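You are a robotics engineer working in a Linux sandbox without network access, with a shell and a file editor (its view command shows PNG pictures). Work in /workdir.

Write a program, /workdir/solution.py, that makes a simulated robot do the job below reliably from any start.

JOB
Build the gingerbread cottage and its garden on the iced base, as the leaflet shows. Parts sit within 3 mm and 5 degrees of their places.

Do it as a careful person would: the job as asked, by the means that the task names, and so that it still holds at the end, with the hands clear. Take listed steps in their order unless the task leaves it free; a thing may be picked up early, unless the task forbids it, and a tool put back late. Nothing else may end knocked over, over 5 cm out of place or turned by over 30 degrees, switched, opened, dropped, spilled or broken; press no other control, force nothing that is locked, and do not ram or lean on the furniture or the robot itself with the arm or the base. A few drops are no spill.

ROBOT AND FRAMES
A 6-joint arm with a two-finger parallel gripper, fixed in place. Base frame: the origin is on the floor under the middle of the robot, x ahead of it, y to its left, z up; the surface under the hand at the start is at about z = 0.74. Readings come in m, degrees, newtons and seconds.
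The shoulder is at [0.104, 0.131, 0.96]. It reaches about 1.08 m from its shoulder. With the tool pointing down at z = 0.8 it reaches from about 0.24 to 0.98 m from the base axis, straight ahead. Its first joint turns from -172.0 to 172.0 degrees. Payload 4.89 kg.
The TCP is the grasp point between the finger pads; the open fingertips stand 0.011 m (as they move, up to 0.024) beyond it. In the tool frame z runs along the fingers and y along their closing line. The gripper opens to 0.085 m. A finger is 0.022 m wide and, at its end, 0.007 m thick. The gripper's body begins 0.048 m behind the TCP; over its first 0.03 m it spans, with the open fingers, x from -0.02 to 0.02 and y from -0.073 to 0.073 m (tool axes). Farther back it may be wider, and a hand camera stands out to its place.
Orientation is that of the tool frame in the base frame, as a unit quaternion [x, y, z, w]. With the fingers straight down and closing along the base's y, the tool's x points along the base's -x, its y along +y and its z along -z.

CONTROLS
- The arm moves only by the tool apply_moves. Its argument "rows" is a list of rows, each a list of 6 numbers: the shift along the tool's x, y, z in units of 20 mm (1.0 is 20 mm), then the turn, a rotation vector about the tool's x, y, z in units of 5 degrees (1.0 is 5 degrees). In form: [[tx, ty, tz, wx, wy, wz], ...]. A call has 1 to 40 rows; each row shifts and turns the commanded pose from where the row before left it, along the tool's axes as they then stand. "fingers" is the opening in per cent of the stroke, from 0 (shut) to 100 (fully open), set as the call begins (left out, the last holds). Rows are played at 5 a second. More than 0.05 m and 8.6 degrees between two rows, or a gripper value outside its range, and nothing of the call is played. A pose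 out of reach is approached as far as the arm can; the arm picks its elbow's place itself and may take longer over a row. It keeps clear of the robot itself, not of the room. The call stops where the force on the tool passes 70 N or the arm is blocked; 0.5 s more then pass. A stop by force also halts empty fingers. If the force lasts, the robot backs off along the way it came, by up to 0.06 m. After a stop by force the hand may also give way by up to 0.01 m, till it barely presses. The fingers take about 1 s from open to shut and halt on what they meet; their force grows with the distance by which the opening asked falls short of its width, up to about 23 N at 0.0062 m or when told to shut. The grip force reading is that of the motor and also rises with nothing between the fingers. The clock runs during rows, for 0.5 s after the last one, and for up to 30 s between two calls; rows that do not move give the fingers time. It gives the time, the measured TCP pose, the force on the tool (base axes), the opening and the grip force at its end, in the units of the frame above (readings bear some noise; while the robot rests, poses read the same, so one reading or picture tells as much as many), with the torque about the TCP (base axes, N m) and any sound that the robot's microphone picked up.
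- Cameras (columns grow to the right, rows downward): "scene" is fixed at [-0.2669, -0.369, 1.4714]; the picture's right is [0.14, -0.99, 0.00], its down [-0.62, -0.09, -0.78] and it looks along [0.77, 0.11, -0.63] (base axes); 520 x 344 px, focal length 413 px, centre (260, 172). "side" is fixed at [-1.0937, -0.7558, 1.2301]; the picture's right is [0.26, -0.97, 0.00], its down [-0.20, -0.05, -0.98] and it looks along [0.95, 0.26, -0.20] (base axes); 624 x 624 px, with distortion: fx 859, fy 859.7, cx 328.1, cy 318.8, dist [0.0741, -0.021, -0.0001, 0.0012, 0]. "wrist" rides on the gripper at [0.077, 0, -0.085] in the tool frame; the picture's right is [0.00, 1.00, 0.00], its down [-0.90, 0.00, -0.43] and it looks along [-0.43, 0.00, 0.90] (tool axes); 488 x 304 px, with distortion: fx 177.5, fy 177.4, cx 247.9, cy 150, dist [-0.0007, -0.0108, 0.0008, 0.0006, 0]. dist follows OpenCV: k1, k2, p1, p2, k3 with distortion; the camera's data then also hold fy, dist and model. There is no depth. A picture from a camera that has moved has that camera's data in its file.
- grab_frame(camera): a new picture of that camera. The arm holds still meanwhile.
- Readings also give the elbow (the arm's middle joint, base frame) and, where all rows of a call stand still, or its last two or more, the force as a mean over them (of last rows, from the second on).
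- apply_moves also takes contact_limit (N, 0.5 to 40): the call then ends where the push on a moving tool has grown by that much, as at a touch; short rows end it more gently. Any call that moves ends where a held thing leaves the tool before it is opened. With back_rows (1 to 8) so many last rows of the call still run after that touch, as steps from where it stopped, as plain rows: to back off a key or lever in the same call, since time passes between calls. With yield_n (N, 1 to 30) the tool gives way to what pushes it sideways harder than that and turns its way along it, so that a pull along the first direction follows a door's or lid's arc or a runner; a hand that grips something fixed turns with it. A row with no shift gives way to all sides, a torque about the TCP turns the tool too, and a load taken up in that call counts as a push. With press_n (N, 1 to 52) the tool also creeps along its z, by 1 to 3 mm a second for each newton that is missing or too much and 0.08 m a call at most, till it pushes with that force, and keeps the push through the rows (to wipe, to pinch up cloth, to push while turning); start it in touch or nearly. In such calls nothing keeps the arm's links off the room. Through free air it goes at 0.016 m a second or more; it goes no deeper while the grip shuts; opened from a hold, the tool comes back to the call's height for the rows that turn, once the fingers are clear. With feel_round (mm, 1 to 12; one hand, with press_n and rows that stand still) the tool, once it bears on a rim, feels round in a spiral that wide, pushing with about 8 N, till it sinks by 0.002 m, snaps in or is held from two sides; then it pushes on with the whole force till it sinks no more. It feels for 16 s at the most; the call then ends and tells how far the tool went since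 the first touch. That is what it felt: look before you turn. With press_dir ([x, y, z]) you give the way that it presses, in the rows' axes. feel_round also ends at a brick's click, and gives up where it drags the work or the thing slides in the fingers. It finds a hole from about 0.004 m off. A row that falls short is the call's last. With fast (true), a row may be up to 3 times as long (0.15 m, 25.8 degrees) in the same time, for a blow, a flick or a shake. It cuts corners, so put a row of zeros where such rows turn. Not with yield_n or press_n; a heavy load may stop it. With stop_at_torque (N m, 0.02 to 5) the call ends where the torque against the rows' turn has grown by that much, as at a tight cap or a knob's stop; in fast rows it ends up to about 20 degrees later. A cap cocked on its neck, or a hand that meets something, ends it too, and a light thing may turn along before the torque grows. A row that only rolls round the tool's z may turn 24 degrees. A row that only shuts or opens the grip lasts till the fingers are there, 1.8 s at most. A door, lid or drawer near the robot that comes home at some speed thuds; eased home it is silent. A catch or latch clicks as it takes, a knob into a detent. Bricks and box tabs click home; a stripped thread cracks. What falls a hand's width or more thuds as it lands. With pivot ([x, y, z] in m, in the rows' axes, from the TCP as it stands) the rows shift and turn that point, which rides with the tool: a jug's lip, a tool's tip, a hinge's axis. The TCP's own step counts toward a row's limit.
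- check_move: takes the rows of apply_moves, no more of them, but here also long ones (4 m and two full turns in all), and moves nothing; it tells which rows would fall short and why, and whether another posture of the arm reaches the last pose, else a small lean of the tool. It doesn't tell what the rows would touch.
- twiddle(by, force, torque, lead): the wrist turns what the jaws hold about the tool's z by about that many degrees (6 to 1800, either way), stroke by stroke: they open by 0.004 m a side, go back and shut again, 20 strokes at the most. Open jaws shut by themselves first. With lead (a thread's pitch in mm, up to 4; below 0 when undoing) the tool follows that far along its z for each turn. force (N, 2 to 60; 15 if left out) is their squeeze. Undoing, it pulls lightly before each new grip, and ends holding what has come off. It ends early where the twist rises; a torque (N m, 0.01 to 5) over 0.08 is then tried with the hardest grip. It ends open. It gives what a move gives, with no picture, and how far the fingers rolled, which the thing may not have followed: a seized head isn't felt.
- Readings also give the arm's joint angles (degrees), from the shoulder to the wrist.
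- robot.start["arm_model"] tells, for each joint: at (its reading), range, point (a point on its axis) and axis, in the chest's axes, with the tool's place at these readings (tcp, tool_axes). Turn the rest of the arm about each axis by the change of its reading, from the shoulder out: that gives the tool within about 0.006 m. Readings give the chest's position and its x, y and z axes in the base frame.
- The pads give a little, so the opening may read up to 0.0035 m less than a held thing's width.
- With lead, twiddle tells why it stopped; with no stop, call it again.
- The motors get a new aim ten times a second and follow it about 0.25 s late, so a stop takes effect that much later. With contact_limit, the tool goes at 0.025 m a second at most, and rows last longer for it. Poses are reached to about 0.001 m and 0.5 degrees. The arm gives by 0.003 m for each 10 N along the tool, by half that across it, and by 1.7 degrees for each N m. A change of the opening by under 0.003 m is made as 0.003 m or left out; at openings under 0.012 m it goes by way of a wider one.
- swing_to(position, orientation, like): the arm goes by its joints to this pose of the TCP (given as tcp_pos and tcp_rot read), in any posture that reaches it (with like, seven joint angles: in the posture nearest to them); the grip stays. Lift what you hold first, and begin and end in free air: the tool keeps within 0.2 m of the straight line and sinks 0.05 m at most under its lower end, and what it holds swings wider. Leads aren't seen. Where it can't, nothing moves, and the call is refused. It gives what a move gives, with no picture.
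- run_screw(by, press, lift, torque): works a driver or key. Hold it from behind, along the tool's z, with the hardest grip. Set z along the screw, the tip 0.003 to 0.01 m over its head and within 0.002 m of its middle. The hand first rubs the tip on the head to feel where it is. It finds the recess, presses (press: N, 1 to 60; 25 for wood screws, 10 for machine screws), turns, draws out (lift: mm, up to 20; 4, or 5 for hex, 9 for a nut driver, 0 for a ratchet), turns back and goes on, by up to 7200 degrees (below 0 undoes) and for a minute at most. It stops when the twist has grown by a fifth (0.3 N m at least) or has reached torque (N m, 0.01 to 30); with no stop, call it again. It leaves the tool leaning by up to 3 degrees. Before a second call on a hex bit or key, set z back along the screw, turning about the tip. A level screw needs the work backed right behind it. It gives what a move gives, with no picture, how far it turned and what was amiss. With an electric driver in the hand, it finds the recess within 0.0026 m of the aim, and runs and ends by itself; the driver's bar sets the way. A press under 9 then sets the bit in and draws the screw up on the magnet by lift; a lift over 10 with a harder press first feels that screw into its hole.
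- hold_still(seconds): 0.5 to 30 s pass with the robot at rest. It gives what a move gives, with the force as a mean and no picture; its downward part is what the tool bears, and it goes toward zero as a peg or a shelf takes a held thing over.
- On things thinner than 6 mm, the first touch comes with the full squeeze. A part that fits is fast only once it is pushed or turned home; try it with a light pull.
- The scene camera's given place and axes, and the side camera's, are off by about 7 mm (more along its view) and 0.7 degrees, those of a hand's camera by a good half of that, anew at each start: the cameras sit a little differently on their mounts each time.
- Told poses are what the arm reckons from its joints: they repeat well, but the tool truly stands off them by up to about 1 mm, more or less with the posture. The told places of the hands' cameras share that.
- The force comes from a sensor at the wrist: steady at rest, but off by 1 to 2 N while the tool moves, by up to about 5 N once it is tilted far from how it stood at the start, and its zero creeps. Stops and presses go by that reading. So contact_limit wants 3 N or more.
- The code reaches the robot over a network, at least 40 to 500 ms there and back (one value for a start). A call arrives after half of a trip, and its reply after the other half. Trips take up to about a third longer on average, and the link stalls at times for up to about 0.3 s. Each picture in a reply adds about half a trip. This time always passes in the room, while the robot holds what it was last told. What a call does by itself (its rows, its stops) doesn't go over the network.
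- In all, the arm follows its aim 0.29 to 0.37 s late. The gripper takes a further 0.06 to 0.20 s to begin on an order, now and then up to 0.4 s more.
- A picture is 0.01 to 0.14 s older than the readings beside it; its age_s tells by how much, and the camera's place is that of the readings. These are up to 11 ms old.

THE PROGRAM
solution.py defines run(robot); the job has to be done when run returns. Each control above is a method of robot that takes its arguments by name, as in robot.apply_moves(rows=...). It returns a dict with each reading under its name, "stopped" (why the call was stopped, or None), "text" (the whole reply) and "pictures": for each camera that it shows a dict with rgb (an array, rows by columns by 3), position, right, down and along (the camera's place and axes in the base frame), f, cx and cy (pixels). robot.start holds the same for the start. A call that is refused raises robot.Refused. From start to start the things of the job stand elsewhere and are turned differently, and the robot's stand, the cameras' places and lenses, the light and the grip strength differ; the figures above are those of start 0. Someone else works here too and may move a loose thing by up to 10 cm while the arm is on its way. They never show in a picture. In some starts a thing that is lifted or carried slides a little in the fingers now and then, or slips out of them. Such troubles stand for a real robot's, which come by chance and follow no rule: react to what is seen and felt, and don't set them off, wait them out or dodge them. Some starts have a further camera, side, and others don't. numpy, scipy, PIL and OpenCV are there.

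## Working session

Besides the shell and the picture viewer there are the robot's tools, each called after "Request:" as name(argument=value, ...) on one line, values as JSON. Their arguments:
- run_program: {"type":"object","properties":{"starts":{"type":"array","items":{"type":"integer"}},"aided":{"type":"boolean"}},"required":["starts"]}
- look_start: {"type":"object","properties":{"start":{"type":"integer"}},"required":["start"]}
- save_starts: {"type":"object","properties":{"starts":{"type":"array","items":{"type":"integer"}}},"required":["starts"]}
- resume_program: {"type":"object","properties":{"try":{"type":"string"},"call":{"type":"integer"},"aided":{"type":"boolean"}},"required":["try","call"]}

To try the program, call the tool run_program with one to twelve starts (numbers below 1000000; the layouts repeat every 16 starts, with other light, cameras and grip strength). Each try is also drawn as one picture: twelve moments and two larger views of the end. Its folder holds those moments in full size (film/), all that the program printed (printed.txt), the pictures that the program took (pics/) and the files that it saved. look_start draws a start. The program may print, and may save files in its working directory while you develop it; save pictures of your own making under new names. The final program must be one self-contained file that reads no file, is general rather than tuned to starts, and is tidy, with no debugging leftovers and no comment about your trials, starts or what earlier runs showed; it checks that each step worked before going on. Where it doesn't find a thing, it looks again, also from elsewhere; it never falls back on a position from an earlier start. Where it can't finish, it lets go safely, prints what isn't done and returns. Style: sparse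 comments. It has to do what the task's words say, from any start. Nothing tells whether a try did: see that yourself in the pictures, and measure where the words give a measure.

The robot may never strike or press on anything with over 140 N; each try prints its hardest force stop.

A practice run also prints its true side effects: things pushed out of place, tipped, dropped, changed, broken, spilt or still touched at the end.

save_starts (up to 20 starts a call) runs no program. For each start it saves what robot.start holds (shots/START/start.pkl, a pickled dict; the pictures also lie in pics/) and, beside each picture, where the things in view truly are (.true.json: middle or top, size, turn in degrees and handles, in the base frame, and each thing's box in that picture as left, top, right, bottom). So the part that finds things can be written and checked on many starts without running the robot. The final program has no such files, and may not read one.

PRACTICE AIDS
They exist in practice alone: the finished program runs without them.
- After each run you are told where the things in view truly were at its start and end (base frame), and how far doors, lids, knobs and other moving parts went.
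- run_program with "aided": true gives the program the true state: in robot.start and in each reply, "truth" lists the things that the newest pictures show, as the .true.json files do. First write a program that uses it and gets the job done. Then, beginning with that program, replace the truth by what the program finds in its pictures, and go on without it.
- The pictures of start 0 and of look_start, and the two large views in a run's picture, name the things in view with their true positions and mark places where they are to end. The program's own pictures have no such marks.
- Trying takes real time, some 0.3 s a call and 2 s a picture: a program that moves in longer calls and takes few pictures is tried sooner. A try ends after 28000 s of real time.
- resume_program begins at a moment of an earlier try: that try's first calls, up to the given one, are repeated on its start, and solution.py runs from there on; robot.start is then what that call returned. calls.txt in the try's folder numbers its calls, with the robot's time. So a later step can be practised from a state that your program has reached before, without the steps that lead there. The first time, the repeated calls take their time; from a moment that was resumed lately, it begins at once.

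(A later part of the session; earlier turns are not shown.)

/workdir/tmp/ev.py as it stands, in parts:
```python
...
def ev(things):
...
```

View /workdir/runs/051_start102/film.png

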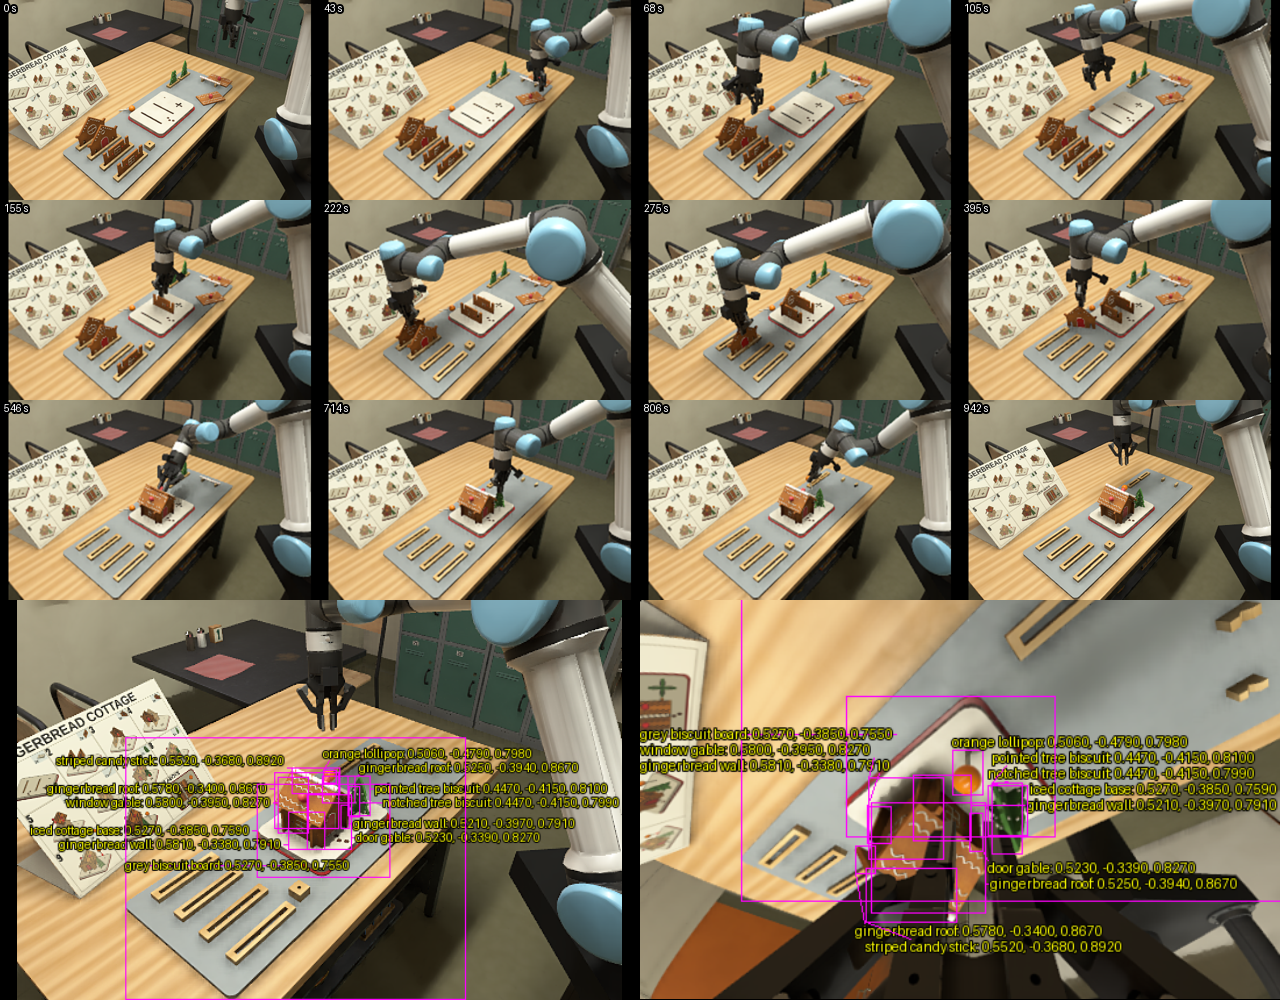

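```bash
cd /workdir && cat > tmp/evt.py <<'E'
import sys,numpy as np
sys.path.insert(0,'/workdir/tmp')
from ev import ev
names=['wall','wall','door','window','roof','roof','stick','notched','pointed','lollipop','iced']
for l in open(sys.argv[1]):
    v=l.split()
    if not v: continue
    a=np.array(v[1:],float).reshape(-1,3)/1000
    o=ev([dict(name=n,centre=c,yaw=0) for n,c in zip(names,a)])
    print(v[0],' '.join('%s %.1f'%(k,np.linalg.norm(x[0])) for k,x in sorted(o.items())),' MAX %.1f'%max(np.linalg.norm(x[0]) for x in o.values()))
E
cat > tmp/r051.txt <<'E'
100 653 -267 791 593 -327 791 595 -268 827 652 -325 827 649 -269 867 597 -323 867 623 -296 892 518 -345 799 518 -345 810 576 -409 798 597 -315 759
101 617 -373 791 558 -433 791 560 -375 827 616 -431 827 614 -376 867 561 -429 867 588 -402 892 483 -451 799 482 -451 810 540 -515 798 562 -421 759
102 581 -338 791 521 -397 791 523 -339 827 580 -395 827 578 -340 867 525 -394 867 552 -368 892 447 -415 799 447 -415 810 506 -479 798 527 -385 759
103 546 -231 791 486 -291 791 488 -232 827 545 -289 827 545 -236 867 490 -288 867 517 -261 892 412 -309 799 412 -310 810 470 -375 798 491 -279 759
104 546 -374 791 486 -433 791 488 -376 827 544 -433 827 542 -377 867 489 -431 867 516 -405 892 412 -451 799 412 -451 810 471 -516 798 491 -421 759
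105 617 -302 791 558 -362 791 560 -304 827 616 -360 827 615 -306 867 561 -358 867 588 -332 892 483 -380 799 483 -381 810 540 -444 798 562 -350 759
106 652 -338 791 593 -397 791 594 -339 827 651 -396 827 649 -341 867 596 -394 867 622 -366 892 517 -415 799 517 -416 810 576 -480 798 597 -385 759
107 617 -303 791 557 -362 791 559 -303 827 616 -360 827 615 -306 867 561 -359 867 587 -331 892 482 -380 799 482 -380 810 541 -445 798 562 -350 759
108 511 -338 791 451 -398 791 452 -340 827 510 -397 827 508 -341 867 454 -395 867 482 -368 892 377 -416 799 377 -416 810 435 -481 798 456 -385 759
109 510 -268 791 451 -327 791 452 -269 827 509 -326 827 506 -271 867 454 -324 867 480 -297 892 376 -345 799 375 -345 810 434 -409 798 456 -315 759
110 617 -373 791 558 -433 791 559 -374 827 616 -432 827 615 -377 867 560 -429 867 588 -403 892 482 -451 799 482 -451 810 540 -517 798 562 -421 759
111 652 -409 791 593 -468 791 594 -410 827 652 -467 827 650 -412 867 596 -465 867 622 -437 892 518 -486 799 518 -486 810 578 -551 798 597 -456 759
E
python3 tmp/evt.py tmp/r051.txt; ls runs/051_start102/film runs/051_start111/film
```

```text
100 door 1.2 loll 0.5 notc 0.4 poin 0.4 roofL 1.6 roofR 1.2 stic 1.3 wallL 1.1 wallR 0.6 wind 1.5  MAX 1.6
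101 door 1.4 loll 1.1 notc 0.8 poin 0.3 roofL 0.9 roofR 0.6 stic 1.6 wallL 0.5 wallR 0.9 wind 0.9  MAX 1.6
102 door 0.4 loll 1.2 notc 0.7 poin 0.7 roofL 1.3 roofR 0.2 stic 0.8 wallL 0.3 wallR 0.9 wind 0.9  MAX 1.3
103 door 1.3 loll 1.1 notc 0.8 poin 0.6 roofL 2.6 roofR 0.2 stic 1.1 wallL 0.9 wallR 0.6 wind 1.0  MAX 2.6
104 door 1.3 loll 1.0 notc 0.5 poin 0.5 roofL 0.7 roofR 1.8 stic 2.1 wallL 0.7 wallR 0.6 wind 1.8  MAX 2.1
105 door 1.4 loll 1.2 notc 0.8 poin 1.0 roofL 1.7 roofR 0.8 stic 1.2 wallL 0.7 wallR 0.8 wind 1.0  MAX 1.7
106 door 0.3 loll 0.4 notc 0.9 poin 0.7 roofL 0.5 roofR 0.1 stic 1.7 wallL 0.1 wallR 0.6 wind 0.5  MAX 1.7
107 door 1.1 loll 0.4 notc 0.4 poin 0.4 roofL 1.7 roofR 0.6 stic 1.4 wallL 0.6 wallR 0.2 wind 1.0  MAX 1.7
108 door 0.9 loll 1.0 notc 0.9 poin 0.9 roofL 0.8 roofR 1.1 stic 1.3 wallL 0.5 wallR 0.7 wind 1.4  MAX 1.4
109 door 0.7 loll 1.0 notc 0.2 poin 1.2 roofL 1.3 roofR 0.8 stic 1.0 wallL 0.9 wallR 0.4 wind 0.8  MAX 1.3
110 door 0.8 loll 1.9 notc 0.3 poin 0.3 roofL 1.8 roofR 0.6 stic 1.2 wallL 0.5 wallR 0.9 wind 1.1  MAX 1.9
111 door 0.1 loll 1.7 notc 0.6 poin 0.6 roofL 1.4 roofR 0.3 stic 1.5 wallL 0.4 wallR 0.4 wind 1.5  MAX 1.7
runs/051_start102/film:
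00_0s.png
01_43s.png
02_68s.png
03_105s.png
04_155s.png
05_222s.png
06_275s.png
07_395s.png
08_546s.png
09_714s.png
10_806s.png
11_942s.png

runs/051_start111/film:
00_0s.png
01_39s.png
02_77s.png
03_114s.png
04_161s.png
05_235s.png
06_376s.png
07_526s.png
08_684s.png
09_802s.png
10_944s.png
11_1112s.png
```

```bash
cd /workdir && sed -n 520,1000p solution.py
```

```text
def patch(view, test, known):
    """A picture that is 1 where the colour shows, -1 where it doesn't, and 0 on the fingers and known parts."""
    covered = 1 - view.free
    for shape, pose in known:
        rims = shape.edges(carry(inv(pose), view.eye))
        if len(rims):
            pixels = np.round(view.project(carry(pose, rims[:, :3]))).astype(np.int32)
            cv2.fillConvexPoly(covered, cv2.convexHull(pixels), 1)
    covered = cv2.dilate(covered, DISC)
    mask = cv2.morphologyEx(cv2.medianBlur(test(view.rgb).astype(np.uint8), 3), cv2.MORPH_CLOSE, DISC) * (1 - covered)
    cv2.drawContours(mask, cv2.findContours(mask, cv2.RETR_EXTERNAL, cv2.CHAIN_APPROX_NONE)[0], -1, 1, -1)
    return (2 * mask.astype(np.float32) - 1) * (1 - covered)


def climb(rate, poses, sizes, counts):
    """A narrowing random search from the best of these poses. Gives those that are left, the best first."""
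    scores = rate(poses)
    for size, count in zip(np.geomspace(*sizes, 20), np.geomspace(*counts, 20).astype(int)):
        poses = poses[np.argsort(-scores)[:count], None]
        trials = np.concatenate([poses, poses @ jitter(60, 0.5 * size, size)], 1)
        rates = rate(trials)
        poses, scores = trials[np.arange(count), rates.argmax(1)], rates.max(1)
    return poses[np.argsort(-scores)]


def best_covers(views, patches, shape, point):
    """Poses near the point in which a biscuit covers the most of its colour and has the same outline."""
    face = shape.face(np.sqrt(np.prod((shape.high - shape.low)[::2])) / 10) - shape.middle
    rims = shape.rims[shape.rims[:, 1] == shape.half]
    rims = rims[::len(rims) // 50] - (*shape.middle, 0, 0, 0)
    soft = [cv2.GaussianBlur(mask, (0, 0), 2) for mask in patches]
    apart = [sum(cv2.distanceTransform(np.uint8(mask == side), cv2.DIST_L2, 5) for side in (-1, 1)) for mask in patches]

    def cover(poses):
        points = face @ poses[..., :3, :3].swapaxes(-1, -2) + poses[..., None, :3, 3]
        return sum((abs((unit(view.eye - poses[..., :3, 3]) * poses[..., :3, 1]).sum(-1)) + 0.2)
                   * view.sample(mask, view.project(points)).mean(-1) for view, mask in zip(views, soft))

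    def outline(poses):
        score = 4 * cover(poses)
        for view, distances in zip(views, apart):
            sight = (view.eye - poses[..., None, :3, 3]) @ poses[..., :3, :3] - rims[:, :3]
            points = np.broadcast_to(rims[:, :3], sight.shape).copy()
            points[..., 1] *= np.sign(sight[..., 1] * (sight[..., 2] * rims[:, 3] - sight[..., 0] * rims[:, 5]))
            pixels = view.project(points @ poses[..., :3, :3].swapaxes(-1, -2) + poses[..., None, :3, 3])
            score = score - np.minimum(view.sample(distances, pixels), 5).mean(-1)
        return score

    rests = np.array([yawed(point, yaw) @ frame(turn=(lean, 0, 0)) for yaw in range(0, 360, 10) for lean in (0, 45, 90)])
    poses = climb(cover, np.vstack([rests @ jitter(len(rests), 10, 10) for _ in range(30)]), (10, 3), (80, 20))
    poses = np.vstack([poses, poses @ frame(turn=(0, 180, 0))])
    return climb(outline, poses, (5, 0.5), (40, 4))[:3] @ frame(-shape.middle)


def striped(views, poses, lanes=(-4.5, 0, 4.5)):
    """The share of the candy stick's length that shows its red stripes on white in each pose."""
    along = (np.arange(64) - 31.5) * STRIPE_PITCH / 8
    wave = np.exp(2j * np.pi * np.arange(8) / 8) / 8
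    middle, axis = poses[..., None, :3, 3], poses[..., None, :3, 1]
    score = 0
    for view, lane in itertools.product(views, lanes):
        colours, seen = view.colours(middle + along[:, None] * axis + lane * unit(np.cross(axis, middle - view.eye)))
        red, blue = (np.log((colours[..., k] + 20) / (colours[..., 1] + 20)).reshape(*poses.shape[:-2], 8, 8) for k in (0, 2))
        white = (blue > -0.22) & (red > 0) & seen.reshape(red.shape)
        beats = red @ wave * white.all(-1) * (red.min(-1) < 0.12)
        in_step = (beats * np.exp(-1j * np.angle(beats.sum(-1, keepdims=True)))).real
        score = score + np.tanh(in_step / 0.02).mean(-1)
    return score / len(views) / len(lanes)


def stripiest(views, points):
    """The pose near these points that looks most like the candy stick, and how much so."""
    poses = np.tile(np.eye(4), (len(points), 1, 1))
    poses[:, :3, 3] = points
    poses[:, :3, :3] = Rotation.from_euler('xz', RANDOM.normal(0, (15, 360), (len(points), 2)), degrees=True).as_matrix()
    rough = climb(lambda poses: striped(views, poses, [0]), poses, (8, 1), (100, 2))[0]
    best = climb(lambda poses: striped(views, poses), around(rough, x=(4, 2), y=(30, 2), z=(6, 2)), (2, 0.3), (20, 1))
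    return levelled(best[0]), striped(views, best)[0]


def whitest(views, poses):
    """The one of these poses of the lollipop whose stick is most white beside its surroundings."""
    along = np.arange(-62, -18, 2.0)[:, None]
    score = np.zeros(len(poses))
    for view in views:
        middle = poses[:, None, :3, 3] + along * poses[:, None, :3, 2]
        aside = 5.5 * unit(np.cross(poses[:, None, :3, 2], middle - view.eye))
        (on, seen), (left, _), (right, _) = (view.colours(middle + k * aside) for k in (0, -1, 1))
        lead = np.log((on.min(2) + 20) / (np.maximum(left.min(2), right.min(2)) + 20))
        score += (np.clip(lead, -0.1, 0.2) * seen).sum(1)
    return poses[score.argmax()]


def blobs(view, test, height, radius):
    """Pixels of round patches of a colour that may be this large, at this height or somewhat above it."""
    mask = cv2.morphologyEx(test(view.rgb).astype(np.uint8), cv2.MORPH_CLOSE, np.ones((3, 3), np.uint8))
    found = []
    for contour in cv2.findContours(mask, cv2.RETR_EXTERNAL, cv2.CHAIN_APPROX_NONE)[0]:
        pixel, sides, _ = cv2.minAreaRect(contour)
        across = 2 * radius * view.focal[0] / carry(inv(view.pose), view.at_height(pixel, height))[2]
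        if 0.45 * across < min(sides) + 1 < 2.2 * across and max(sides) < 3 * across:
            found.append(pixel)
    return found


def middles(mask):
    """Pixels in the middle of the larger pieces of a patch."""
    _, _, stats, centres = cv2.connectedComponentsWithStats(cv2.erode(np.uint8(mask > 0), np.ones((2, 2), np.uint8)))
    return list(centres[1:][stats[1:, cv2.CC_STAT_AREA] > 50])


def crossings(views, marks, tolerance):
    """Points where lines of sight nearly meet, through a marked pixel in each view."""
    found = []
    for pixels in itertools.product(*marks):
        across = [np.eye(3) - np.outer(ray, ray) for ray in (view.ray(pixel) for view, pixel in zip(views, pixels))]
        point = np.linalg.lstsq(sum(across), sum(matrix @ view.eye for matrix, view in zip(across, views)), rcond=None)[0]
        if all(np.linalg.norm(matrix @ (point - view.eye)) < tolerance for matrix, view in zip(across, views)):
            found.append(point)
    return found


def calibrate(views, boards, start):
    """The camera's mount and the board's pose that explain all views; boards holds each view's own fit."""
    matches = [view.match(BASE_TOP, board, (), 2) for view, board in zip(views, boards)]

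    def unpack(values):
        return frame(values[:3], values[3:6]), start @ yawed(values[6:9], values[9])

    def misses(values):
        mount, board = unpack(values)
        return np.concatenate([((view.project(carry(board, points), view.told @ mount) - found) * normals).sum(1)
                               * weight for view, (points, found, normals, weight) in zip(views, matches)])

    rough = least_squares(misses, np.zeros(10), loss='soft_l1', f_scale=0.5)
    fine = least_squares(misses, rough.x, loss='cauchy', f_scale=0.3)
    return (*unpack(fine.x), float(np.median(abs(fine.fun))))


# ---------------------------------------------------------------- the arm

STILL = [0.0] * 6
TRAVEL_STEP = 30.0
FINE_STEP = 3.0


def hand_balls(opening):
    """Rows of centre and radius that cover the hand and its camera, in the tool frame."""
    tip, inner = fingertip(opening), opening / 2
    balls = []
    for side in (-1, 1):
        balls += [(x, side * (inner + y), tip - 0.5, 0.5) for x in (-10.5, -3.5, 3.5, 10.5) for y in (0.5, 6.5)]
        balls += [(x, side * (inner + 4 + 0.2 * back), tip - back, 4)
                  for x in (-7, 0, 7) for back in (4, 10, 16, 22, 28, 34)]
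        joint, knuckle = np.array([inner + 22, tip - 48]), np.array([51 + 0.12 * opening, -63 - 0.27 * opening])
        links = [joint + (knuckle - joint) * k for k in np.linspace(-0.15, 1, 6)] + [(inner + 10, tip - 40)]
        balls += [(x, side * y, z, 9) for x in (-8, 8) for y, z in links]
        balls += [(x, side * (inner / 2 + 10), z, 11) for x in (-9, 9) for z in (-40, -55, -70)]
    balls += [(0, 0, z, 42) for z in range(-92, -250, -25)]
    return np.array(balls + [(86, 0, -102, 28), (55, 0, -128, 22)], float)


def at_ease(joints):
    """Whether the arm is far enough from the robot's body and from its full stretch to move any way."""
    return joints[0] > -98 and joints[3] > 32


class Arm:
    def __init__(self, robot):
        self.robot = robot
        model = robot.start['arm_model']
        chest = np.array(robot.start['chest position']) * 1000
        self.zero, self.limits = np.array(model['at']), np.array(model['range'])
        self.points, self.axes = np.array(model['point']) * 1000 + chest, np.array(model['axis'])
        x_axis, _, z_axis = model['tool_axes']
        self.rest = from_axes(np.array(model['tcp']) * 1000 + chest, x_axis, z_axis)
        self.note(robot.start)
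        self.aim = self.tool
        self.holding, self.guard = False, {}

    def note(self, reply):
        self.tool = frame(np.array(reply['tcp_pos']) * 1000,
                          Rotation.from_quat(reply['tcp_rot']).as_rotvec(degrees=True))
        self.joints = np.array(reply['joint angles'], float)
        self.opening = reply['gripper_width'] * 1000
        self.force = np.array(reply.get('mean force') or reply['wrist_force'], float)
        self.squeeze = reply['gripper_force']
        self.stopped = reply['stopped'] or ('out of reach' if 'out of reach' in reply['text'] else None)

    def chain(self, joints):
        """The tool's pose, and a point and the axis of each joint."""
        pose, points, axes = np.eye(4), [], []
        for turn, point, axis in zip(joints - self.zero, self.points, self.axes):
            points.append(carry(pose, point))
            axes.append(pose[:3, :3] @ axis)
            pose = pose @ frame(point, axis * turn) @ frame(-point)
        return pose @ self.rest, np.array(points), np.array(axes)

    def solve(self, goal, joints):
        for _ in range(12):
            pose, points, axes = self.chain(joints)
            miss = np.r_[goal[:3, 3] - pose[:3, 3], 4 * turn_of(goal @ inv(pose))]
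            if np.linalg.norm(miss) < 1:
                within = (joints >= self.limits[:, 0] + 3) & (joints <= self.limits[:, 1] - 3)
                return joints if within[self.axes.any(1)].all() and joints[0] > -106 and joints[3] > 10 else None
            slope = np.vstack([np.radians(np.cross(axes, pose[:3, 3] - points)).T, 4 * axes.T])
            joints = joints + np.clip(np.linalg.solve(slope.T @ slope + 0.02 * np.eye(7), slope.T @ miss), -25, 25)
        return None

    def link_balls(self, joints):
        tool, points, _ = self.chain(joints)
        links = [(points[3], points[4], 8, 84), (1.3 * points[4] - 0.3 * points[5], points[5], 5, 66),
                 (points[5], carry(tool, (0, 0, -242)), 3, 66)]
        return np.vstack([np.column_stack([np.linspace(a, b, count), np.full(count, radius)]) for a, b, count, radius in links])

    def route(self, start, joints, goal):
        """A straight way to the goal that the joints allow: a function of progress, and stations on it."""
        quaternion = Rotation.from_matrix(goal[:3, :3] @ start[:3, :3].T).as_quat()
        short = (2 * np.degrees(np.arctan2(quaternion[2], quaternion[3])) + 180) % 360 - 180
        lean = turn_of(yawed((0, 0, 0), -short) @ goal @ inv(start))
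        shift = goal[:3, 3] - start[:3, 3]
        for yaw in (short, short - np.copysign(360, short)):
            def way(done, yaw=yaw):
                pose = yawed((0, 0, 0), yaw * done) @ frame(turn=lean * done) @ start
                pose[:3, 3] = start[:3, 3] + shift * done
                return pose

            turn = abs(yaw) + np.linalg.norm(lean)
            stations, now = [], joints
            for done in np.linspace(0, 1, 2 + int(max(turn / 12, np.linalg.norm(shift) / 15)))[1:]:
                now = self.solve(way(done), now)
                if now is None:
                    break
                stations.append((way(done), now))
            else:
                return way, turn, stations
        return None

    def play(self, poses, **options):
        """Rows count from the commanded pose, which no reading tells, so aim keeps track of it."""
        for first in range(0, len(poses), 40):
            batch = poses[first:first + 40]
            steps = [inv(last) @ pose for last, pose in zip([self.aim] + batch, batch)]
            rows = [[float(v) for v in np.r_[step[:3, 3] / 20, turn_of(step) / 5]] for step in steps]
            self.note(self.robot.apply_moves(rows=rows, **options))
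            self.aim = self.tool if self.stopped else batch[-1]
            if self.holding and ('left the tool' in (self.stopped or '') or self.squeeze < 0.4):
                raise Slipped('it slipped out of the fingers')
            if self.stopped:
                return False
        return True

    def move(self, *goals, step=TRAVEL_STEP):
        """Goes through the goals in free air."""
        poses, pose, joints = [], self.aim, self.joints
        for goal in goals:
            found = self.route(pose, joints, goal)
            if found is None:
                raise Trouble('a pose is out of reach')
            way, turn, stations = found
            count = 1 + int(max(turn / 7.5, gap(pose, goal)[0] / step))
            poses += [way(done) for done in np.linspace(0, 1, count + 1)[1:]]
            pose, joints = goal, stations[-1][1]
        if not self.play(poses + [pose], **self.guard):
            raise Trouble('the arm was stopped: ' + self.stopped)
        miss = inv(self.aim) @ self.tool
        self.aim = self.aim @ frame(0.3 * miss[:3, 3], 0.3 * turn_of(miss))

    def land(self, goal):
        """Comes down exactly on the goal. The joints stick in small moves, so each try starts from above."""
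        for _ in range(4):
            self.move(raised(goal, 14), goal, step=8)
            if np.linalg.norm((self.tool - goal)[:2, 3]) + gap(self.tool, goal)[1] < 0.55:
                break

    def feel(self, goal, limit=4.0, step=FINE_STEP):
        """Creeps straight to the goal, or till it touches something. Gives the way left."""
        shift = self.aim[:3, 3] - goal[:3, 3]
        count = 1 + int(np.linalg.norm(shift) / step)
        if self.play([frame(shift * left) @ goal for left in np.linspace(1, 0, count + 1)[1:]], contact_limit=limit):
            return 0.0
        left = (self.tool - goal)[:3, 3] @ unit(shift)
        self.aim = frame(unit(shift) * left) @ goal
        return left

    def fingers(self, opening, rows=2):
        self.note(self.robot.apply_moves(rows=[STILL] * rows, fingers=float(np.clip(opening / 0.87, 0, 100))))

    def picture(self, camera):
        return self.robot.grab_frame(camera=camera)['pictures'][camera]


# ---------------------------------------------------------------- the robot at the board

DOWN = frame(turn=(0, 180, 0))
HALF_TURN = yawed((0, 0, 0), 180)
RACKS = [frame((-300, y, 0)) for y in (-100, -30, 40, 110)]
GROUND = [(box(1000, 1000, -60, -BOARD_THICKNESS), frame()), (box(420, 150, -BOARD_THICKNESS, 0), frame())]
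LEAFLET = Prism([(215, -10), (350, 270), (500, 270), (500, -10)], 600), yawed((0, 0, 0), 90)
FITTINGS = [(box(128, 98, 0, ICING - 2), frame()), (box(15, 15, 0, 20), frame((-190, -90, 0))),
            *[(box(75, 13, 0, 12), rack) for rack in RACKS],
            *[(box(44, 12, 0, 12), frame((x, 105, 0))) for x in (225, 325)],
            *[(box(14, 6, 0, 18), frame((355, y, 0))) for y in (-78, -2)]]
FRONT_WAY = (-160, -120), (110, -120)
BACK_WAY = (-160, 125), (110, 125)
SPARE_ICING = np.array([85, 0, ICING])
CARRY_HEIGHT = 22
CARRY_STEP = 14
GENTLE_BITES = 5 * (0,) + 4 * (0.3,) + 4 * (0.6,) + (1, 1.5)


def hand_down(point, heading):
    """The tool pointing down, with its camera looking toward the heading."""
    return yawed(point, heading) @ DOWN


def tilt(tool):
    return angle(tool[:3, 2], -UP)


def viewpoint(target, heading, elevation, distance, dip):
    """With dip, the target shows by so much above the picture's middle, away from the fingers."""
    return yawed(target, heading) @ frame(turn=(0, 90 + elevation, 0)) @ frame((0, 0, -distance), (0, dip, 0)) @ inv(CAMERA)


def placed(pose, balls):
    return np.column_stack([carry(pose, balls[:, :3]), balls[:, 3]])


def distances(points, things):
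    return np.min([shape.distance(carry(inv(pose), points)) for shape, pose in things], axis=0)


def clearance(balls, things):
    return (distances(balls[:, :3], things) - balls[:, 3]).min()


def rim_points(shape):
    return np.vstack([shape.edges(1e4 * np.array(eye))[::2, :3] for eye in ((0, 1, 0), (1, 0.5, -1))])


class Grip:
    """The tool's pose in a part's frame, the part's width there, and how open and from how far back the hand comes.

    The fingers shut by each of the bites in turn past the width, till their force is firm.
    """
    slack, bites, firm, drop = 15, (3,), 0, 0

    def __init__(self, pose, width, opening, back):
        self.pose, self.width, self.opening = pose, width, opening
        self.lead = -back * UP

    def enter(self, arm, tool):
        return arm.feel(tool, 5, 5) < 2

    def way_out(self, tool):
        return self.lead * 1.2


class Clasp(Grip):
    """Takes a biscuit by its faces."""
    bites, firm = (3, 3.5, 3.5), 9

    def __init__(self, pose, back):
        super().__init__(pose, 7, 24, back)


class Pinch(Grip):
    """Takes a lying biscuit by the edges of an ear, with the hand leaning toward the ear's end.

    The ear's frame has x toward that end and z out of the biscuit's face. The biscuit springs back
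    when it is let go, so that is done just clear of the ground.
    """
    bites, firm, drop = (2, 2, 2.5, 3), 10.5, 4

    def __init__(self, ear, lean, width, opening, slack):
        sine, cosine = np.sin(np.radians(lean)), np.cos(np.radians(lean))
        corner = ear @ frame((min(22 * cosine, 6.2 * cosine / max(sine, 0.1)), 0, 0.5), (0, lean, 0))
        super().__init__(corner @ hand_down((-11, 0, fingertip(opening)), 0), width, opening, 0)
        self.along, _, self.out = (inv(self.pose) @ ear)[:3, :3].T
        self.lead, self.slack = 30 * self.out, slack
        self.rise = 1.3 + (fingertip(width) - fingertip(opening)) * cosine

    def enter(self, arm, tool):
        for aside in (0, 1.2, -1.2):
            goal = tool @ frame((0, aside, 0))
            if aside:
                arm.move(goal @ frame(self.lead), goal @ frame(0.5 * self.lead), step=8)
            if arm.feel(goal @ frame(-5.5 * self.out), 3) < 5.5:
                arm.move(arm.aim @ frame(self.rise * self.out))
                return True
        return False

    def way_out(self, tool):
        return 40 * max(self.along, self.out, key=lambda way: tool[2, :3] @ way)


class Bench:
    """Knows the board's pose and the parts; load is the part in the hand and held its pose in the tool frame."""

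    def __init__(self, robot):
        self.arm = Arm(robot)
        self.first_pictures = robot.start['pictures']
        self.mount, self.tint = np.eye(4), 1.0
        self.board = self.load = self.held = self.grip = None
        self.parts, self.tried = [], []

    def on_board(self, things):
        return [(shape, self.board @ pose) for shape, pose in things]

    def known(self, *but):
        return [(part.shape, part.pose) for part in self.parts
                if part.pose is not None and part is not self.load and part not in but]

    def things(self, *but):
        return self.on_board([*GROUND, LEAFLET, *FITTINGS]) + self.known(*but)

    def screens(self, *but):
        """All that may hide an edge in a picture."""
        load = [(self.load.shape, self.arm.tool @ self.held)] if self.load and self.load not in but else []
        return self.on_board(FITTINGS) + self.known(*but) + load

    def spread(self, opening):
        """Sets the empty fingers, higher up if they have no room for that."""
        arm = self.arm
        if abs(arm.opening - opening) > 2:
            if opening > arm.opening and clearance(placed(arm.aim, hand_balls(opening)), self.things()) < 4:
                arm.move(raised(arm.aim, 50))
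            arm.fingers(opening)

    def look(self):
        return View(self.arm.picture('wrist'), self.mount, self.arm.tool, self.arm.opening, self.tint)

    def look_at(self, point, heading, elevation=64.5, distance=200, dip=0):
        """A picture of the point from the nearest viewpoint that is free; the heading is in the board frame."""
        target = carry(inv(self.board), point)
        changes = itertools.product((0, 25, -25, 50, -50, 90, -90), (0, 10, -10, 20), (0, 40, -40, 80))
        for turn, lower, farther in sorted(changes, key=lambda k: abs(k[0]) / 2 + abs(k[1]) + abs(k[2]) / 4):
            plan = self.plan(self.board @ viewpoint(target, heading + turn, elevation - lower, distance + farther, dip), 8)
            if plan:
                self.arm.move(*plan)
                return self.look()
        raise Trouble('no viewpoint is free')

    def overviews(self, first):
        """Pairs of wide pictures: of this place first, then of the whole board from two sides."""
        self.spread(80)
        first = carry(inv(self.board), first) * (1, 1, 0)
        targets = sorted([(-330, 0, 0), (-160, 0, 0), (0, -110, 0), (0, 120, 0), (150, 0, 0), (340, 0, 0)],
                         key=lambda target: np.linalg.norm(target - first))
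        for target, heading in [(first, 90), (first, 0), *itertools.product(targets, [90]), *itertools.product(targets, [150])]:
            beside = carry(self.board @ yawed(target, heading), [(0, 60, 0), (0, -60, 0)])
            with contextlib.suppress(Trouble):
                yield [self.look_at(point, heading, 68, 290, 10) for point in beside]

    def find_base(self):
        arm = self.arm
        height = TABLE + BOARD_THICKNESS
        views = [View(picture, tool=arm.tool if name == 'wrist' else None, opening=arm.opening)
                 for name, picture in self.first_pictures.items()]
        guesses = sorted((spot_base(view, height, arm.tool[:2, 3], 750, 6) for view in views), key=lambda g: -g[0])
        spots = [pose[:2, 3] for score, pose in guesses if score > 0.4]
        spots += [600 * np.array([np.cos(a), np.sin(a)]) for a in np.radians([-30, 0, -60, 30])]
        for spot in spots:
            goal = hand_down((*(spot - 40 * unit(spot)), height + 280), np.degrees(np.arctan2(spot[1], spot[0])))
            if arm.route(arm.tool, arm.joints, goal) is None:
                continue
            arm.move(goal)
            view = self.look()
            score, board = spot_base(view, height, spot, 330, 3)
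            if score > 0.45:
                board, share = refine([view], BASE_TOP, board, (10, 10, 20, 0, 0, 5), reaches=(4, 3, 2, 1.5))
                if share > 0.6:
                    return board
        raise Trouble('the iced base was not found')

    def survey(self):
        """Finds the base, calibrates the hand's camera on it and takes the grey of the board."""
        self.board = self.find_base()
        views, boards = [], []
        for heading, elevation in ((90, 85), (90, 52), (0, 75), (-30, 58), (180, 60), (170, 82)):
```

```bash
cd /workdir && sed -n 1000,1460p solution.py
```

```text
        for heading, elevation in ((90, 85), (90, 52), (0, 75), (-30, 58), (180, 60), (170, 82)):
            view = self.look_at(carry(self.board, ICING * UP), heading, elevation, 185)
            board = search([view], BASE_TOP, around(self.board, x=(10, 1), y=(10, 1), z=(8, 4)))
            board, share = refine([view], BASE_TOP, board, (5, 5, 8, 2, 2, 2), reaches=(4, 3, 2, 1.5))
            if share > 0.5:
                views.append(view)
                boards.append(board)
        if len(views) < 4:
            raise Trouble('the iced base was not seen well enough')
        self.mount, self.board, miss = calibrate(views, boards, self.board)
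        if miss > 0.5:
            raise Trouble('the views of the base do not agree')
        bare = carry(self.board, [(x, y, 0) for x in span(160, 20) for y in (-130, 130)])
        grey = np.median(np.vstack([colours[seen] for colours, seen in (view.colours(bare) for view in views)]), 0)
        self.tint = np.array([1, 1, 0.92]) * grey[1] / grey

    def board_in(self, view):
        """The board's pose as this picture shows it, which cancels the arm's own error here."""
        board, share = refine([view], BASE_TOP, self.board, (1, 1, 0.5, 0, 0, 0.2), self.screens())
        return board if share > 0.5 else self.board

    def tool_balls(self):
        balls = hand_balls(self.arm.opening)
        if self.load:
            rims = carry(self.held, self.load.rims)
            balls = np.vstack([balls, np.column_stack([rims, np.zeros(len(rims))])])
        return balls

    def room(self, stations, balls, things):
        return clearance(np.vstack([np.vstack([placed(pose, balls), self.arm.link_balls(joints)])
                                    for pose, joints in stations]), things)

    def legs(self, corners):
        """The stations on each leg of a way through these poses, or None where the joints don't allow it."""
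        pose, joints, legs = self.arm.tool, self.arm.joints, []
        for corner in corners:
            found = self.arm.route(pose, joints, corner)
            if found is None:
                return None
            legs.append(found[2])
            pose, joints = found[2][-1]
        return legs

    def plan(self, goal, margin=2.0, via=None, then=None):
        """The lowest free way to the goal: up, across and down. The arm has to have room for a last move to then."""
        arm, things, balls = self.arm, self.things(), self.tool_balls()
        if clearance(placed(goal, balls), things) < margin:
            return None
        low, high = sorted((arm.aim[2, 3], goal[2, 3]))
        for height in (low, high, *np.arange(high + 20, self.board[2, 3] + 330, 20)):
            for marks in ([] if via is None else [[arm.aim, via, goal]]) + [[arm.aim, goal]]:
                corners = [raised(pose, max(height - pose[2, 3], 0)) for pose in marks] + [goal]
                legs = self.legs(corners + [goal if then is None else then])
                if (legs and all(at_ease(leg[-1][1]) for leg in legs[-2:])
                        and clearance(arm.link_balls(legs[-1][-1][1]), things) > 2
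                        and self.room(sum(legs[1:-2], []), balls, things) > 12
                        and self.room(legs[-2], balls, things) >= margin):
                    return [c for c, last in zip(corners, [arm.aim] + corners) if max(gap(c, last)) > 0.01] or [goal]
        return None

    def travel(self, goals, **options):
        """Goes to the first of these poses that has a free way, and gives its index."""
        for index, goal in enumerate(goals):
            plan = self.plan(goal, **options)
            if plan:
                self.arm.move(*plan, step=CARRY_STEP if self.load else TRAVEL_STEP)
                return index
        raise Trouble('no way is free')

    def haul(self, spot, sides=(FRONT_WAY, BACK_WAY)):
        """Carries the load low to a spot beside its place, round the cottage if need be; not if it is nearer as it is."""
        arm, pose = self.arm, inv(self.board) @ self.arm.aim @ self.held
        here, place = pose[:2, 3], self.load.place[:2, 3]
        if np.linalg.norm(here - place) < np.linalg.norm(spot - place) + 30:
            return
        things, balls = self.things(), self.tool_balls()
        rise = max(ICING + CARRY_HEIGHT - carry(pose, self.load.rims)[:, 2].min(), 0)
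        hand = frame((*-here, rise)) @ pose @ inv(self.held)
        for side, yaw in itertools.product(sides, (0, 45, -45, 90, -90, 135, -135, 180)):
            ways = [np.array([here, *corners, spot]) for count in range(3) for corners in itertools.permutations(side, count)]
            for way in sorted(ways, key=lambda way: np.linalg.norm(np.diff(way, axis=0), axis=1).sum()):
                corners = [self.board @ yawed((*point, 0), yaw * (k > 0)) @ hand for k, point in enumerate(way)]
                if min(clearance(placed(corner, balls), things) for corner in corners[1:]) > 10:
                    legs = self.legs(corners)
                    if legs and at_ease(legs[-1][-1][1]) and self.room(sum(legs[1:], []), balls, things) > 10:
                        return arm.move(*corners, step=CARRY_STEP)

    def reach(self, part, grips):
        """Brings the open hand to the first grip that has room, and gives it. Those that were tried before come last."""
        arm, things = self.arm, self.things(part)
        for grip in sorted(grips, key=lambda grip: sum(max(gap(part.pose @ grip.pose, old)) < 6 for old in self.tried)):
            tool, balls = part.pose @ grip.pose, hand_balls(grip.opening)
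            if min(clearance(placed(tool @ frame(k * grip.lead), balls), things) for k in (0, 0.5)) > 1:
                self.spread(grip.opening)
                plan = self.plan(tool @ frame(grip.lead), then=tool)
                if plan:
                    self.tried.append(tool)
                    arm.move(*plan)
                    return grip
        return None

    def grasp(self, part, grip):
        arm, tool = self.arm, part.pose @ grip.pose
        arm.move(tool @ frame(0.85 * grip.lead))
        if not grip.enter(arm, tool):
            raise Trouble('the fingers met something')
        run_up, bites, firm = (3.5, GENTLE_BITES, 1.7) if part.fragile else (7, grip.bites, grip.firm)
        for bite in bites:
            if firm:
                arm.fingers(min(grip.width + run_up, grip.opening))
            arm.fingers(grip.width - bite, rows=5)
            if arm.squeeze > firm:
                break
        if arm.squeeze < 0.8 or abs(arm.opening - grip.width) > 2.9:
            raise Trouble('the fingers did not close on it')
        self.load, self.held, self.grip, arm.holding = part, inv(arm.tool) @ part.pose, grip, True

    def unload(self):
        self.load.pose = self.arm.tool @ self.held
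        self.load, self.held, self.arm.holding, self.arm.guard = None, None, False, {}

    def release(self):
        """Opens the fingers and draws them back."""
        arm, grip = self.arm, self.grip
        self.unload()
        arm.fingers(min(grip.width + grip.slack, 85))
        arm.move(arm.aim @ frame(grip.way_out(arm.aim)), step=8)

    def free_spots(self):
        """Roomy spots on the board, the best first, and last one on the base."""
        spots = np.array([(x, y, 0.0) for x in range(-390, 391, 15) for y in range(-120, 121, 15)])
        points = carry(self.board, spots)
        room = np.min([distances(points + 8 * UP, self.things()[len(GROUND):]), 440 - abs(spots[:, 0]),
                       175 - abs(spots[:, 1]), np.full(len(spots), 75)], axis=0)
        chosen = []
        for spot in spots[np.argsort(0.08 * np.linalg.norm(points - self.arm.tool[:3, 3], axis=1) - room)[:400]]:
            if all(np.linalg.norm(spot - other) > 40 for other in chosen):
                chosen.append(spot)
        return chosen[:10] + [SPARE_ICING]

    def bring_to_rest(self, attitudes):
        """Takes the load over a free spot, in the first of these attitudes that suits the hand. Gives its pose down there."""
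        things, balls, spots = self.things(), self.tool_balls(), self.free_spots()
        for attitude in attitudes:
            points = carry(attitude, self.load.rims)
            centred = frame(-np.r_[(points.min(0) + points.max(0))[:2] / 2, points[:, 2].min()]) @ attitude
            for spot in spots if tilt(attitude @ inv(self.held)) < 68 else []:
                poses = [yawed(spot, yaw) @ centred for yaw in range(0, 360, 15)]
                for pose in sorted(poses, key=lambda pose: 2 * pose[1, 2] - (pose @ inv(self.held))[1, 2]):
                    goal = self.board @ pose @ inv(self.held)
                    if clearance(placed(raised(goal, 10), balls), things) > 8:
                        plan = self.plan(raised(goal, 25), then=goal)
                        if plan:
                            self.arm.move(*plan, step=CARRY_STEP)
                            return self.board @ pose
        raise Trouble('no spot is free to put it down')

    def set_down(self, pose):
        goal = pose @ inv(self.held)
        self.arm.move(raised(goal, 15), step=8)
        for _ in range(3):
            if self.arm.feel(raised(goal, -4), 3) < 8:
                break
        if self.grip.drop:
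            self.arm.move(raised(self.arm.aim, self.grip.drop))
        self.release()
        self.tried = []

    def lose_load(self):
        part = self.load
        self.unload()
        part.forget()

    def back_off(self):
        """Gets the hand clear after a step that failed."""
        arm = self.arm
        if not self.load and self.grip and arm.opening < self.grip.width + 1:
            arm.fingers(min(self.grip.width + self.grip.slack, 85))
        shifts = [25 * UP] if self.load else [-30 * arm.aim[:3, 2], 50 * UP]
        if not at_ease(arm.joints):
            shifts.append(40 * unit((self.board - arm.aim)[:3, 3] * (1, 1, 0)))
        for shift in shifts:
            goal = frame(shift) @ arm.aim
            if goal[2, 3] < self.board[2, 3] + 260 and arm.route(arm.tool, arm.joints, goal):
                arm.feel(goal, 10, 5)


# ---------------------------------------------------------------- the parts

class Part:
    """place is in the board frame. pose is where the part was last seen; if None, hint is where to look first."""
    middle = np.zeros(3)
    lies_loose = True
    fragile = False

    def __init__(self, bench, name, shape, place, hint):
        self.bench, self.arm = bench, bench.arm
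        self.name, self.shape, self.rims, self.place = name, shape, rim_points(shape), place
        self.pose, self.hint = None, carry(bench.board, hint)
        self.views = []
        self.done = False
        self.patience = 40
        self.leeway = 2.1 if self.lies_loose else 3

    def fit(self, views, pose, doubt, **options):
        return refine(views, self.shape, pose, doubt, self.bench.screens(self), **options)

    def askew(self, turned):
        return min(gap(turned, way)[1] for way in (np.eye(4), HALF_TURN))

    def in_place(self, slack=1):
        place = self.bench.board @ self.place
        return (np.linalg.norm(carry(self.pose, self.middle) - carry(place, self.middle)) < slack * self.leeway
                and self.askew(inv(place) @ self.pose) < slack * self.leeway * 5 / 3)

    def forget(self):
        if self.pose is not None:
            self.pose, self.hint = None, carry(self.pose, self.middle)

    def may_be_at(self, point):
        x, y, z = carry(inv(self.bench.board), point)
        others = self.bench.known(self)
        return abs(x) < 600 and abs(y) < 260 and -25 < z < 190 and distances(point[None], others)[0] > 3

    def hunt(self):
        """Looks for the part from afar and measures it from close by."""
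        self.forget()
        checked = []
        for views in self.bench.overviews(self.hint):
            points = [point for point in self.sightings(views)
                      if self.may_be_at(point) and all(np.linalg.norm(point - old) > 12 for old in checked)]
            for point in sorted(points, key=lambda point: np.linalg.norm(point - self.hint))[:2]:
                checked.append(point)
                self.pose = self.measure(point)
                if self.pose is not None:
                    return
        self.patience -= 12
        raise Trouble('it was not found')

    def locate(self):
        if self.pose is None or not self.confirm():
            self.hunt()

    def advance(self):
        """Takes the next step with this part. It is done once it is seen in its place."""
        if self.bench.load is not self:
            self.locate()
            self.done = self.in_place()
            self.leeway = 3 if self.done else min(self.leeway + 0.2, 3)
        if not self.done:
            self.patience -= 1
            self.work()

    def work(self):
        if self.bench.load is not self:
            self.fetch()
        self.put()

    def fetch(self):
        grip = self.bench.reach(self, self.grips())
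        if grip is None:
            self.forget()
            self.patience -= 6
            raise Trouble('the hand has no room to take it')
        pose, share = self.last_look(self.bench.look())
        if share < 0.42:
            self.forget()
            raise Trouble('it is no longer there')
        self.pose = pose
        self.bench.grasp(self, grip)
        self.lift()

    def lift(self):
        self.arm.move(raised(self.arm.aim, 30), step=8)

    def put_aside(self):
        """Lays the held part on a free spot as it lay before."""
        attitude = frame(turn=turn_of(inv(self.bench.board) @ self.pose))
        self.bench.set_down(self.bench.bring_to_rest([attitude]))


# An ear's inner end (x, z), its direction from z, its width, the opening to come with and the slack to leave with.
EARS = {WALL: [((52.5, 48), 0, 13.8, 18, 1.6), ((0, 33), 90, 66, 80, 12)],
        GABLE: [((60.8, 59.8), 45, 9.9, 24, 14), ((54.5, 18), 180, 13.8, 18, 1.6)],
        NOTCHED_TREE: [((0, 33), 0, 54, 66, 12), ((0, 11), 180, 36, 48, 12)],
        POINTED_TREE: [((0, 33), 0, 54, 66, 12), ((0, 55), 0, 40, 52, 12)]}


class Biscuit(Part):
    """A wall, gable or tree. It waits in a rack, is taken at a height and goes entry mm down into slots or notches.

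    stop is a flat spot of icing beside its place. A biscuit that has fallen is first stood up on a free spot.
    """
    SEATED = (3, 0.7, 0.5, 4, 0.2, 0.5)
    LOOSE = (3, 3, 3, 4, 3, 3)
    lies_loose = False

    def __init__(self, bench, name, shape, rack, place, height, entry, stop):
        super().__init__(bench, name, shape, place, rack[:3, 3])
        self.rack, self.entry, self.stop = rack, entry, stop
        self.middle, self.pose = shape.middle, bench.board @ rack
        self.fragile = shape in (NOTCHED_TREE, POINTED_TREE)
        self.colour = is_green if self.fragile else is_brown
        self.top_grips = [Clasp(hand_down((0, 0, height), heading), shape.high[2] + 36 - height) for heading in (0, 180)]

    def doubt(self):
        local = inv(self.bench.board @ self.rack) @ self.pose
        return self.SEATED if abs(local[1:3, 3]).max() < 1.5 and local[2, 2] > 0.98 else self.LOOSE

    def confirm(self):
        bench = self.bench
        lengthwise = (inv(bench.board) @ self.pose)[:3, 0]
        heading = 150 if abs(lengthwise[0]) > 0.7 else 125
        guess, self.views = self.pose, []
        for turn in (0, -100):
            self.views.append(bench.look_at(carry(guess, self.middle), heading + turn, 60, 135 + self.middle[2]))
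            pose = search(self.views, self.shape, around(guess, x=(5, 1), rx=(7, 0.7)), bench.screens(self))
            pose, share = self.fit(self.views, pose, self.doubt())
            if share > 0.45:
                self.pose = pose
                if turn or self.doubt() == self.SEATED or self.in_place():
                    return True
        return False

    def patches(self, views):
        return [patch(view, self.colour, self.bench.known(self)) for view in views]

    def sightings(self, views):
        return crossings(views, [middles(mask) for mask in self.patches(views)], 12)

    def measure(self, point):
        self.views = [self.bench.look_at(point, heading, 56, 220, 12) for heading in (20, 90, 160)]
        patches = self.patches(self.views)
        closer = [p for p in crossings(self.views, [middles(mask) for mask in patches], 20) if np.linalg.norm(p - point) < 50]
        upturn = frame(self.middle, (0, 180, 0)) @ frame(-self.middle)
        for point in sorted(closer, key=lambda p: np.linalg.norm(p - point))[:1] + [point]:
            fits = [self.fit(self.views, pose @ way, self.LOOSE, reaches=(4, 3, 2, 1.5, 1.5))
                    for pose in best_covers(self.views, patches, self.shape, point) for way in (np.eye(4), upturn)]
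            pose, share = max(fits, key=lambda fit: fit[1])
            if share > 0.55:
                return pose
        return None

    def grips(self):
        """The top first; then those with which it can be stood up, and last those with which it can only be moved."""
        others = face_grips(self.shape)
        for ((x, z), turn, *sizes), side, face in itertools.product(EARS[self.shape], (1, -1), (1, -1)):
            ear = from_axes((side * x, 0, z), frame(turn=(0, side * turn, 0))[:3, 2], (0, face, 0))
            others += [Pinch(ear, lean, *sizes) for lean in (2, 20, 35, 45, 55, 65)]
        facing = self.bench.board @ hand_down((0, 0, 0), 170)

        def effort(grip):
            now, upright = tilt(self.pose @ grip.pose), tilt(grip.pose)
            return (max(now, upright) if upright < 63 else 100 + now) + 0.03 * gap(self.pose @ grip.pose, facing)[1]

        return [grip for grips in (self.top_grips, others) for grip in sorted(grips, key=effort)
                if tilt(self.pose @ grip.pose) < 72]

    def last_look(self, view):
        return self.fit(self.views + [view], self.pose, self.doubt())

    def lift(self):
        bench, grip = self.bench, self.bench.grip
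        if grip in self.top_grips:
            self.centre_in_hand()
            return self.arm.move(self.arm.aim @ frame((0, 0, -18)), step=6)
        self.arm.guard = {'contact_limit': 15}
        if tilt(grip.pose) < 63:
            self.rear_up()
        for _ in range(4):
            super().lift()
            self.find_in_hand()
            if distances(carry(self.arm.tool @ bench.held, self.rims), bench.things()).min() > 18:
                break

    def centre_in_hand(self):
        bench = self.bench
        bench.held = inv(bench.grip.pose) @ frame((bench.grip.pose @ bench.held)[:3, 3] * (1, 0, 1))

    def rear_up(self):
        """Turns the biscuit up about its foot as far as there is room, for it sags in the fingers while it hangs flat."""
        bench, things = self.bench, self.bench.things()
        foot = max(carry(self.pose, self.rims[self.rims[:, 2] < 0.5]), key=lambda point: point[2])
        turn = unit(np.cross(self.pose[:3, 2], UP)) * angle(self.pose[:3, 2], UP)
        for share, rise in itertools.product((1, 0.7, 0.4), (4, 40, 80)):
            path = [frame(foot + rise * done ** 2 * UP, turn * share * done) @ frame(-foot) @ self.arm.aim
                    for done in np.linspace(0, 1, 7)[1:]]
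            legs = bench.legs(path)
            if (legs and at_ease(legs[-1][-1][1]) and bench.room(sum(legs[1:], []), bench.tool_balls(), things) > 0
                    and bench.room(sum(legs[1:], []), hand_balls(self.arm.opening), things) > 8):
                return self.arm.move(*path, step=8)

    def find_in_hand(self):
        """A biscuit that is held by its edges turns about the fingertips, and gives a little along their line."""
        bench, view = self.bench, self.bench.look()
        tips, line = view.tool @ frame((0, 0, 20)), np.r_[bench.held[1, :3], 0]
        forms = [frame(self.middle) @ (np.eye(4) - give * np.outer(line, line)) @ frame(-self.middle)
                 for give in (0.06, 0.03, 0)]
        pose = view.tool @ bench.held @ forms[0]
        for spans in (dict(x=(6, 3), z=(6, 3), rx=(15, 3), ry=(30, 3), rz=(6, 3)),
                      dict(x=(3, 1), y=(2, 2), z=(3, 1), rx=(3, 1.5), ry=(3, 1.5), rz=(3, 1.5))):
            pose = search([view], self.shape, around(tips, **spans) @ inv(tips) @ pose, bench.screens(self))
        starts = [pose @ np.linalg.inv(forms[0]) @ form for form in forms]
        fits = [self.fit([view], start, (1, 1, 1, 4, 4, 4), reaches=(4, 3, 2, 1.5, 1.5), pivot=tips) for start in starts]
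        (pose, share), form = max(zip(fits, forms), key=lambda pair: pair[0][1])
        if share > 0.5:
            bench.held = inv(view.tool) @ pose @ np.linalg.inv(form)

    def stand_up(self):
        pose = self.bench.bring_to_rest([np.eye(4), *lying(self.bench.grip, (1, -1))])
        self.find_in_hand()
        self.bench.set_down(pose)
        if pose[2, 2] < 0.9:
            self.forget()

    def touch_down(self, stop):
        """Sets the foot on flat icing, which levels the part and tells how deep it hangs in the fingers."""
        bench, arm = self.bench, self.arm
        arm.feel(raised(stop @ inv(bench.held), -1.5), 3 if self.fragile else 5)
        sunk = (arm.tool @ bench.held - stop)[2, 3]
        bench.held = inv(arm.tool) @ raised(arm.tool @ bench.held, -sunk)
        self.centre_in_hand()

    def sight(self):
        """Measures the held part against plain icing and the base in one picture. Gives the board's pose."""
        bench, view = self.bench, self.bench.look()
        pose, share = refine([view], self.shape, view.tool @ bench.held, (0, 0.5, 0, 0.5, 0, 0.5))
        colours, seen = view.colours(carry(pose, view.visible_edges(self.shape, pose, ())[:, :3] * (1, 0, 1)))
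        if share < 0.45 and self.colour(colours[seen]).mean() < 0.57:
            self.let_down()
            raise Trouble('it had turned in the fingers')
        bench.held = inv(view.tool) @ pose
        return bench.board_in(view)

    def let_down(self):
        """Lowers the part onto a free spot, however it hangs."""
        bench, arm = self.bench, self.arm
        bench.held = bench.held @ frame(-20 * UP)
        ground = bench.bring_to_rest([np.eye(4)])[2, 3]
        arm.feel(raised(arm.aim, ground + 40 - arm.aim[2, 3]), 3 if self.fragile else 6)
        bench.release()
        self.forget()

    def corner_first(self, seat):
        """Dips one corner into the slot, draws it to the slot's end and lets the rest follow."""
        arm, half = self.arm, self.shape.outline[0, 0]
        slant = np.degrees(np.arcsin(3 / half))

        def corner_at(x, z, slant):
            return seat @ frame((half + x, 0, z), (0, slant, 0)) @ frame((-half, 0, 0)) @ inv(self.bench.held)

        arm.land(corner_at(-3.5, 13, slant))
        if arm.feel(corner_at(-3.5, 5.5, slant), 3):
            return False
        arm.move(corner_at(1.5, 5.5, slant), corner_at(1.5, 5, 0), corner_at(0, 4, 0), step=1.5)
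        return arm.feel(corner_at(0, -2.5, 0), 3 if self.fragile else 5) < 5

    def straight_down(self, seat):
        arm, goal = self.arm, seat @ inv(self.bench.held)
        arm.land(raised(goal, self.entry + 10))
        return arm.feel(raised(goal, -2.5), 3 if self.fragile else 5) < 8
```

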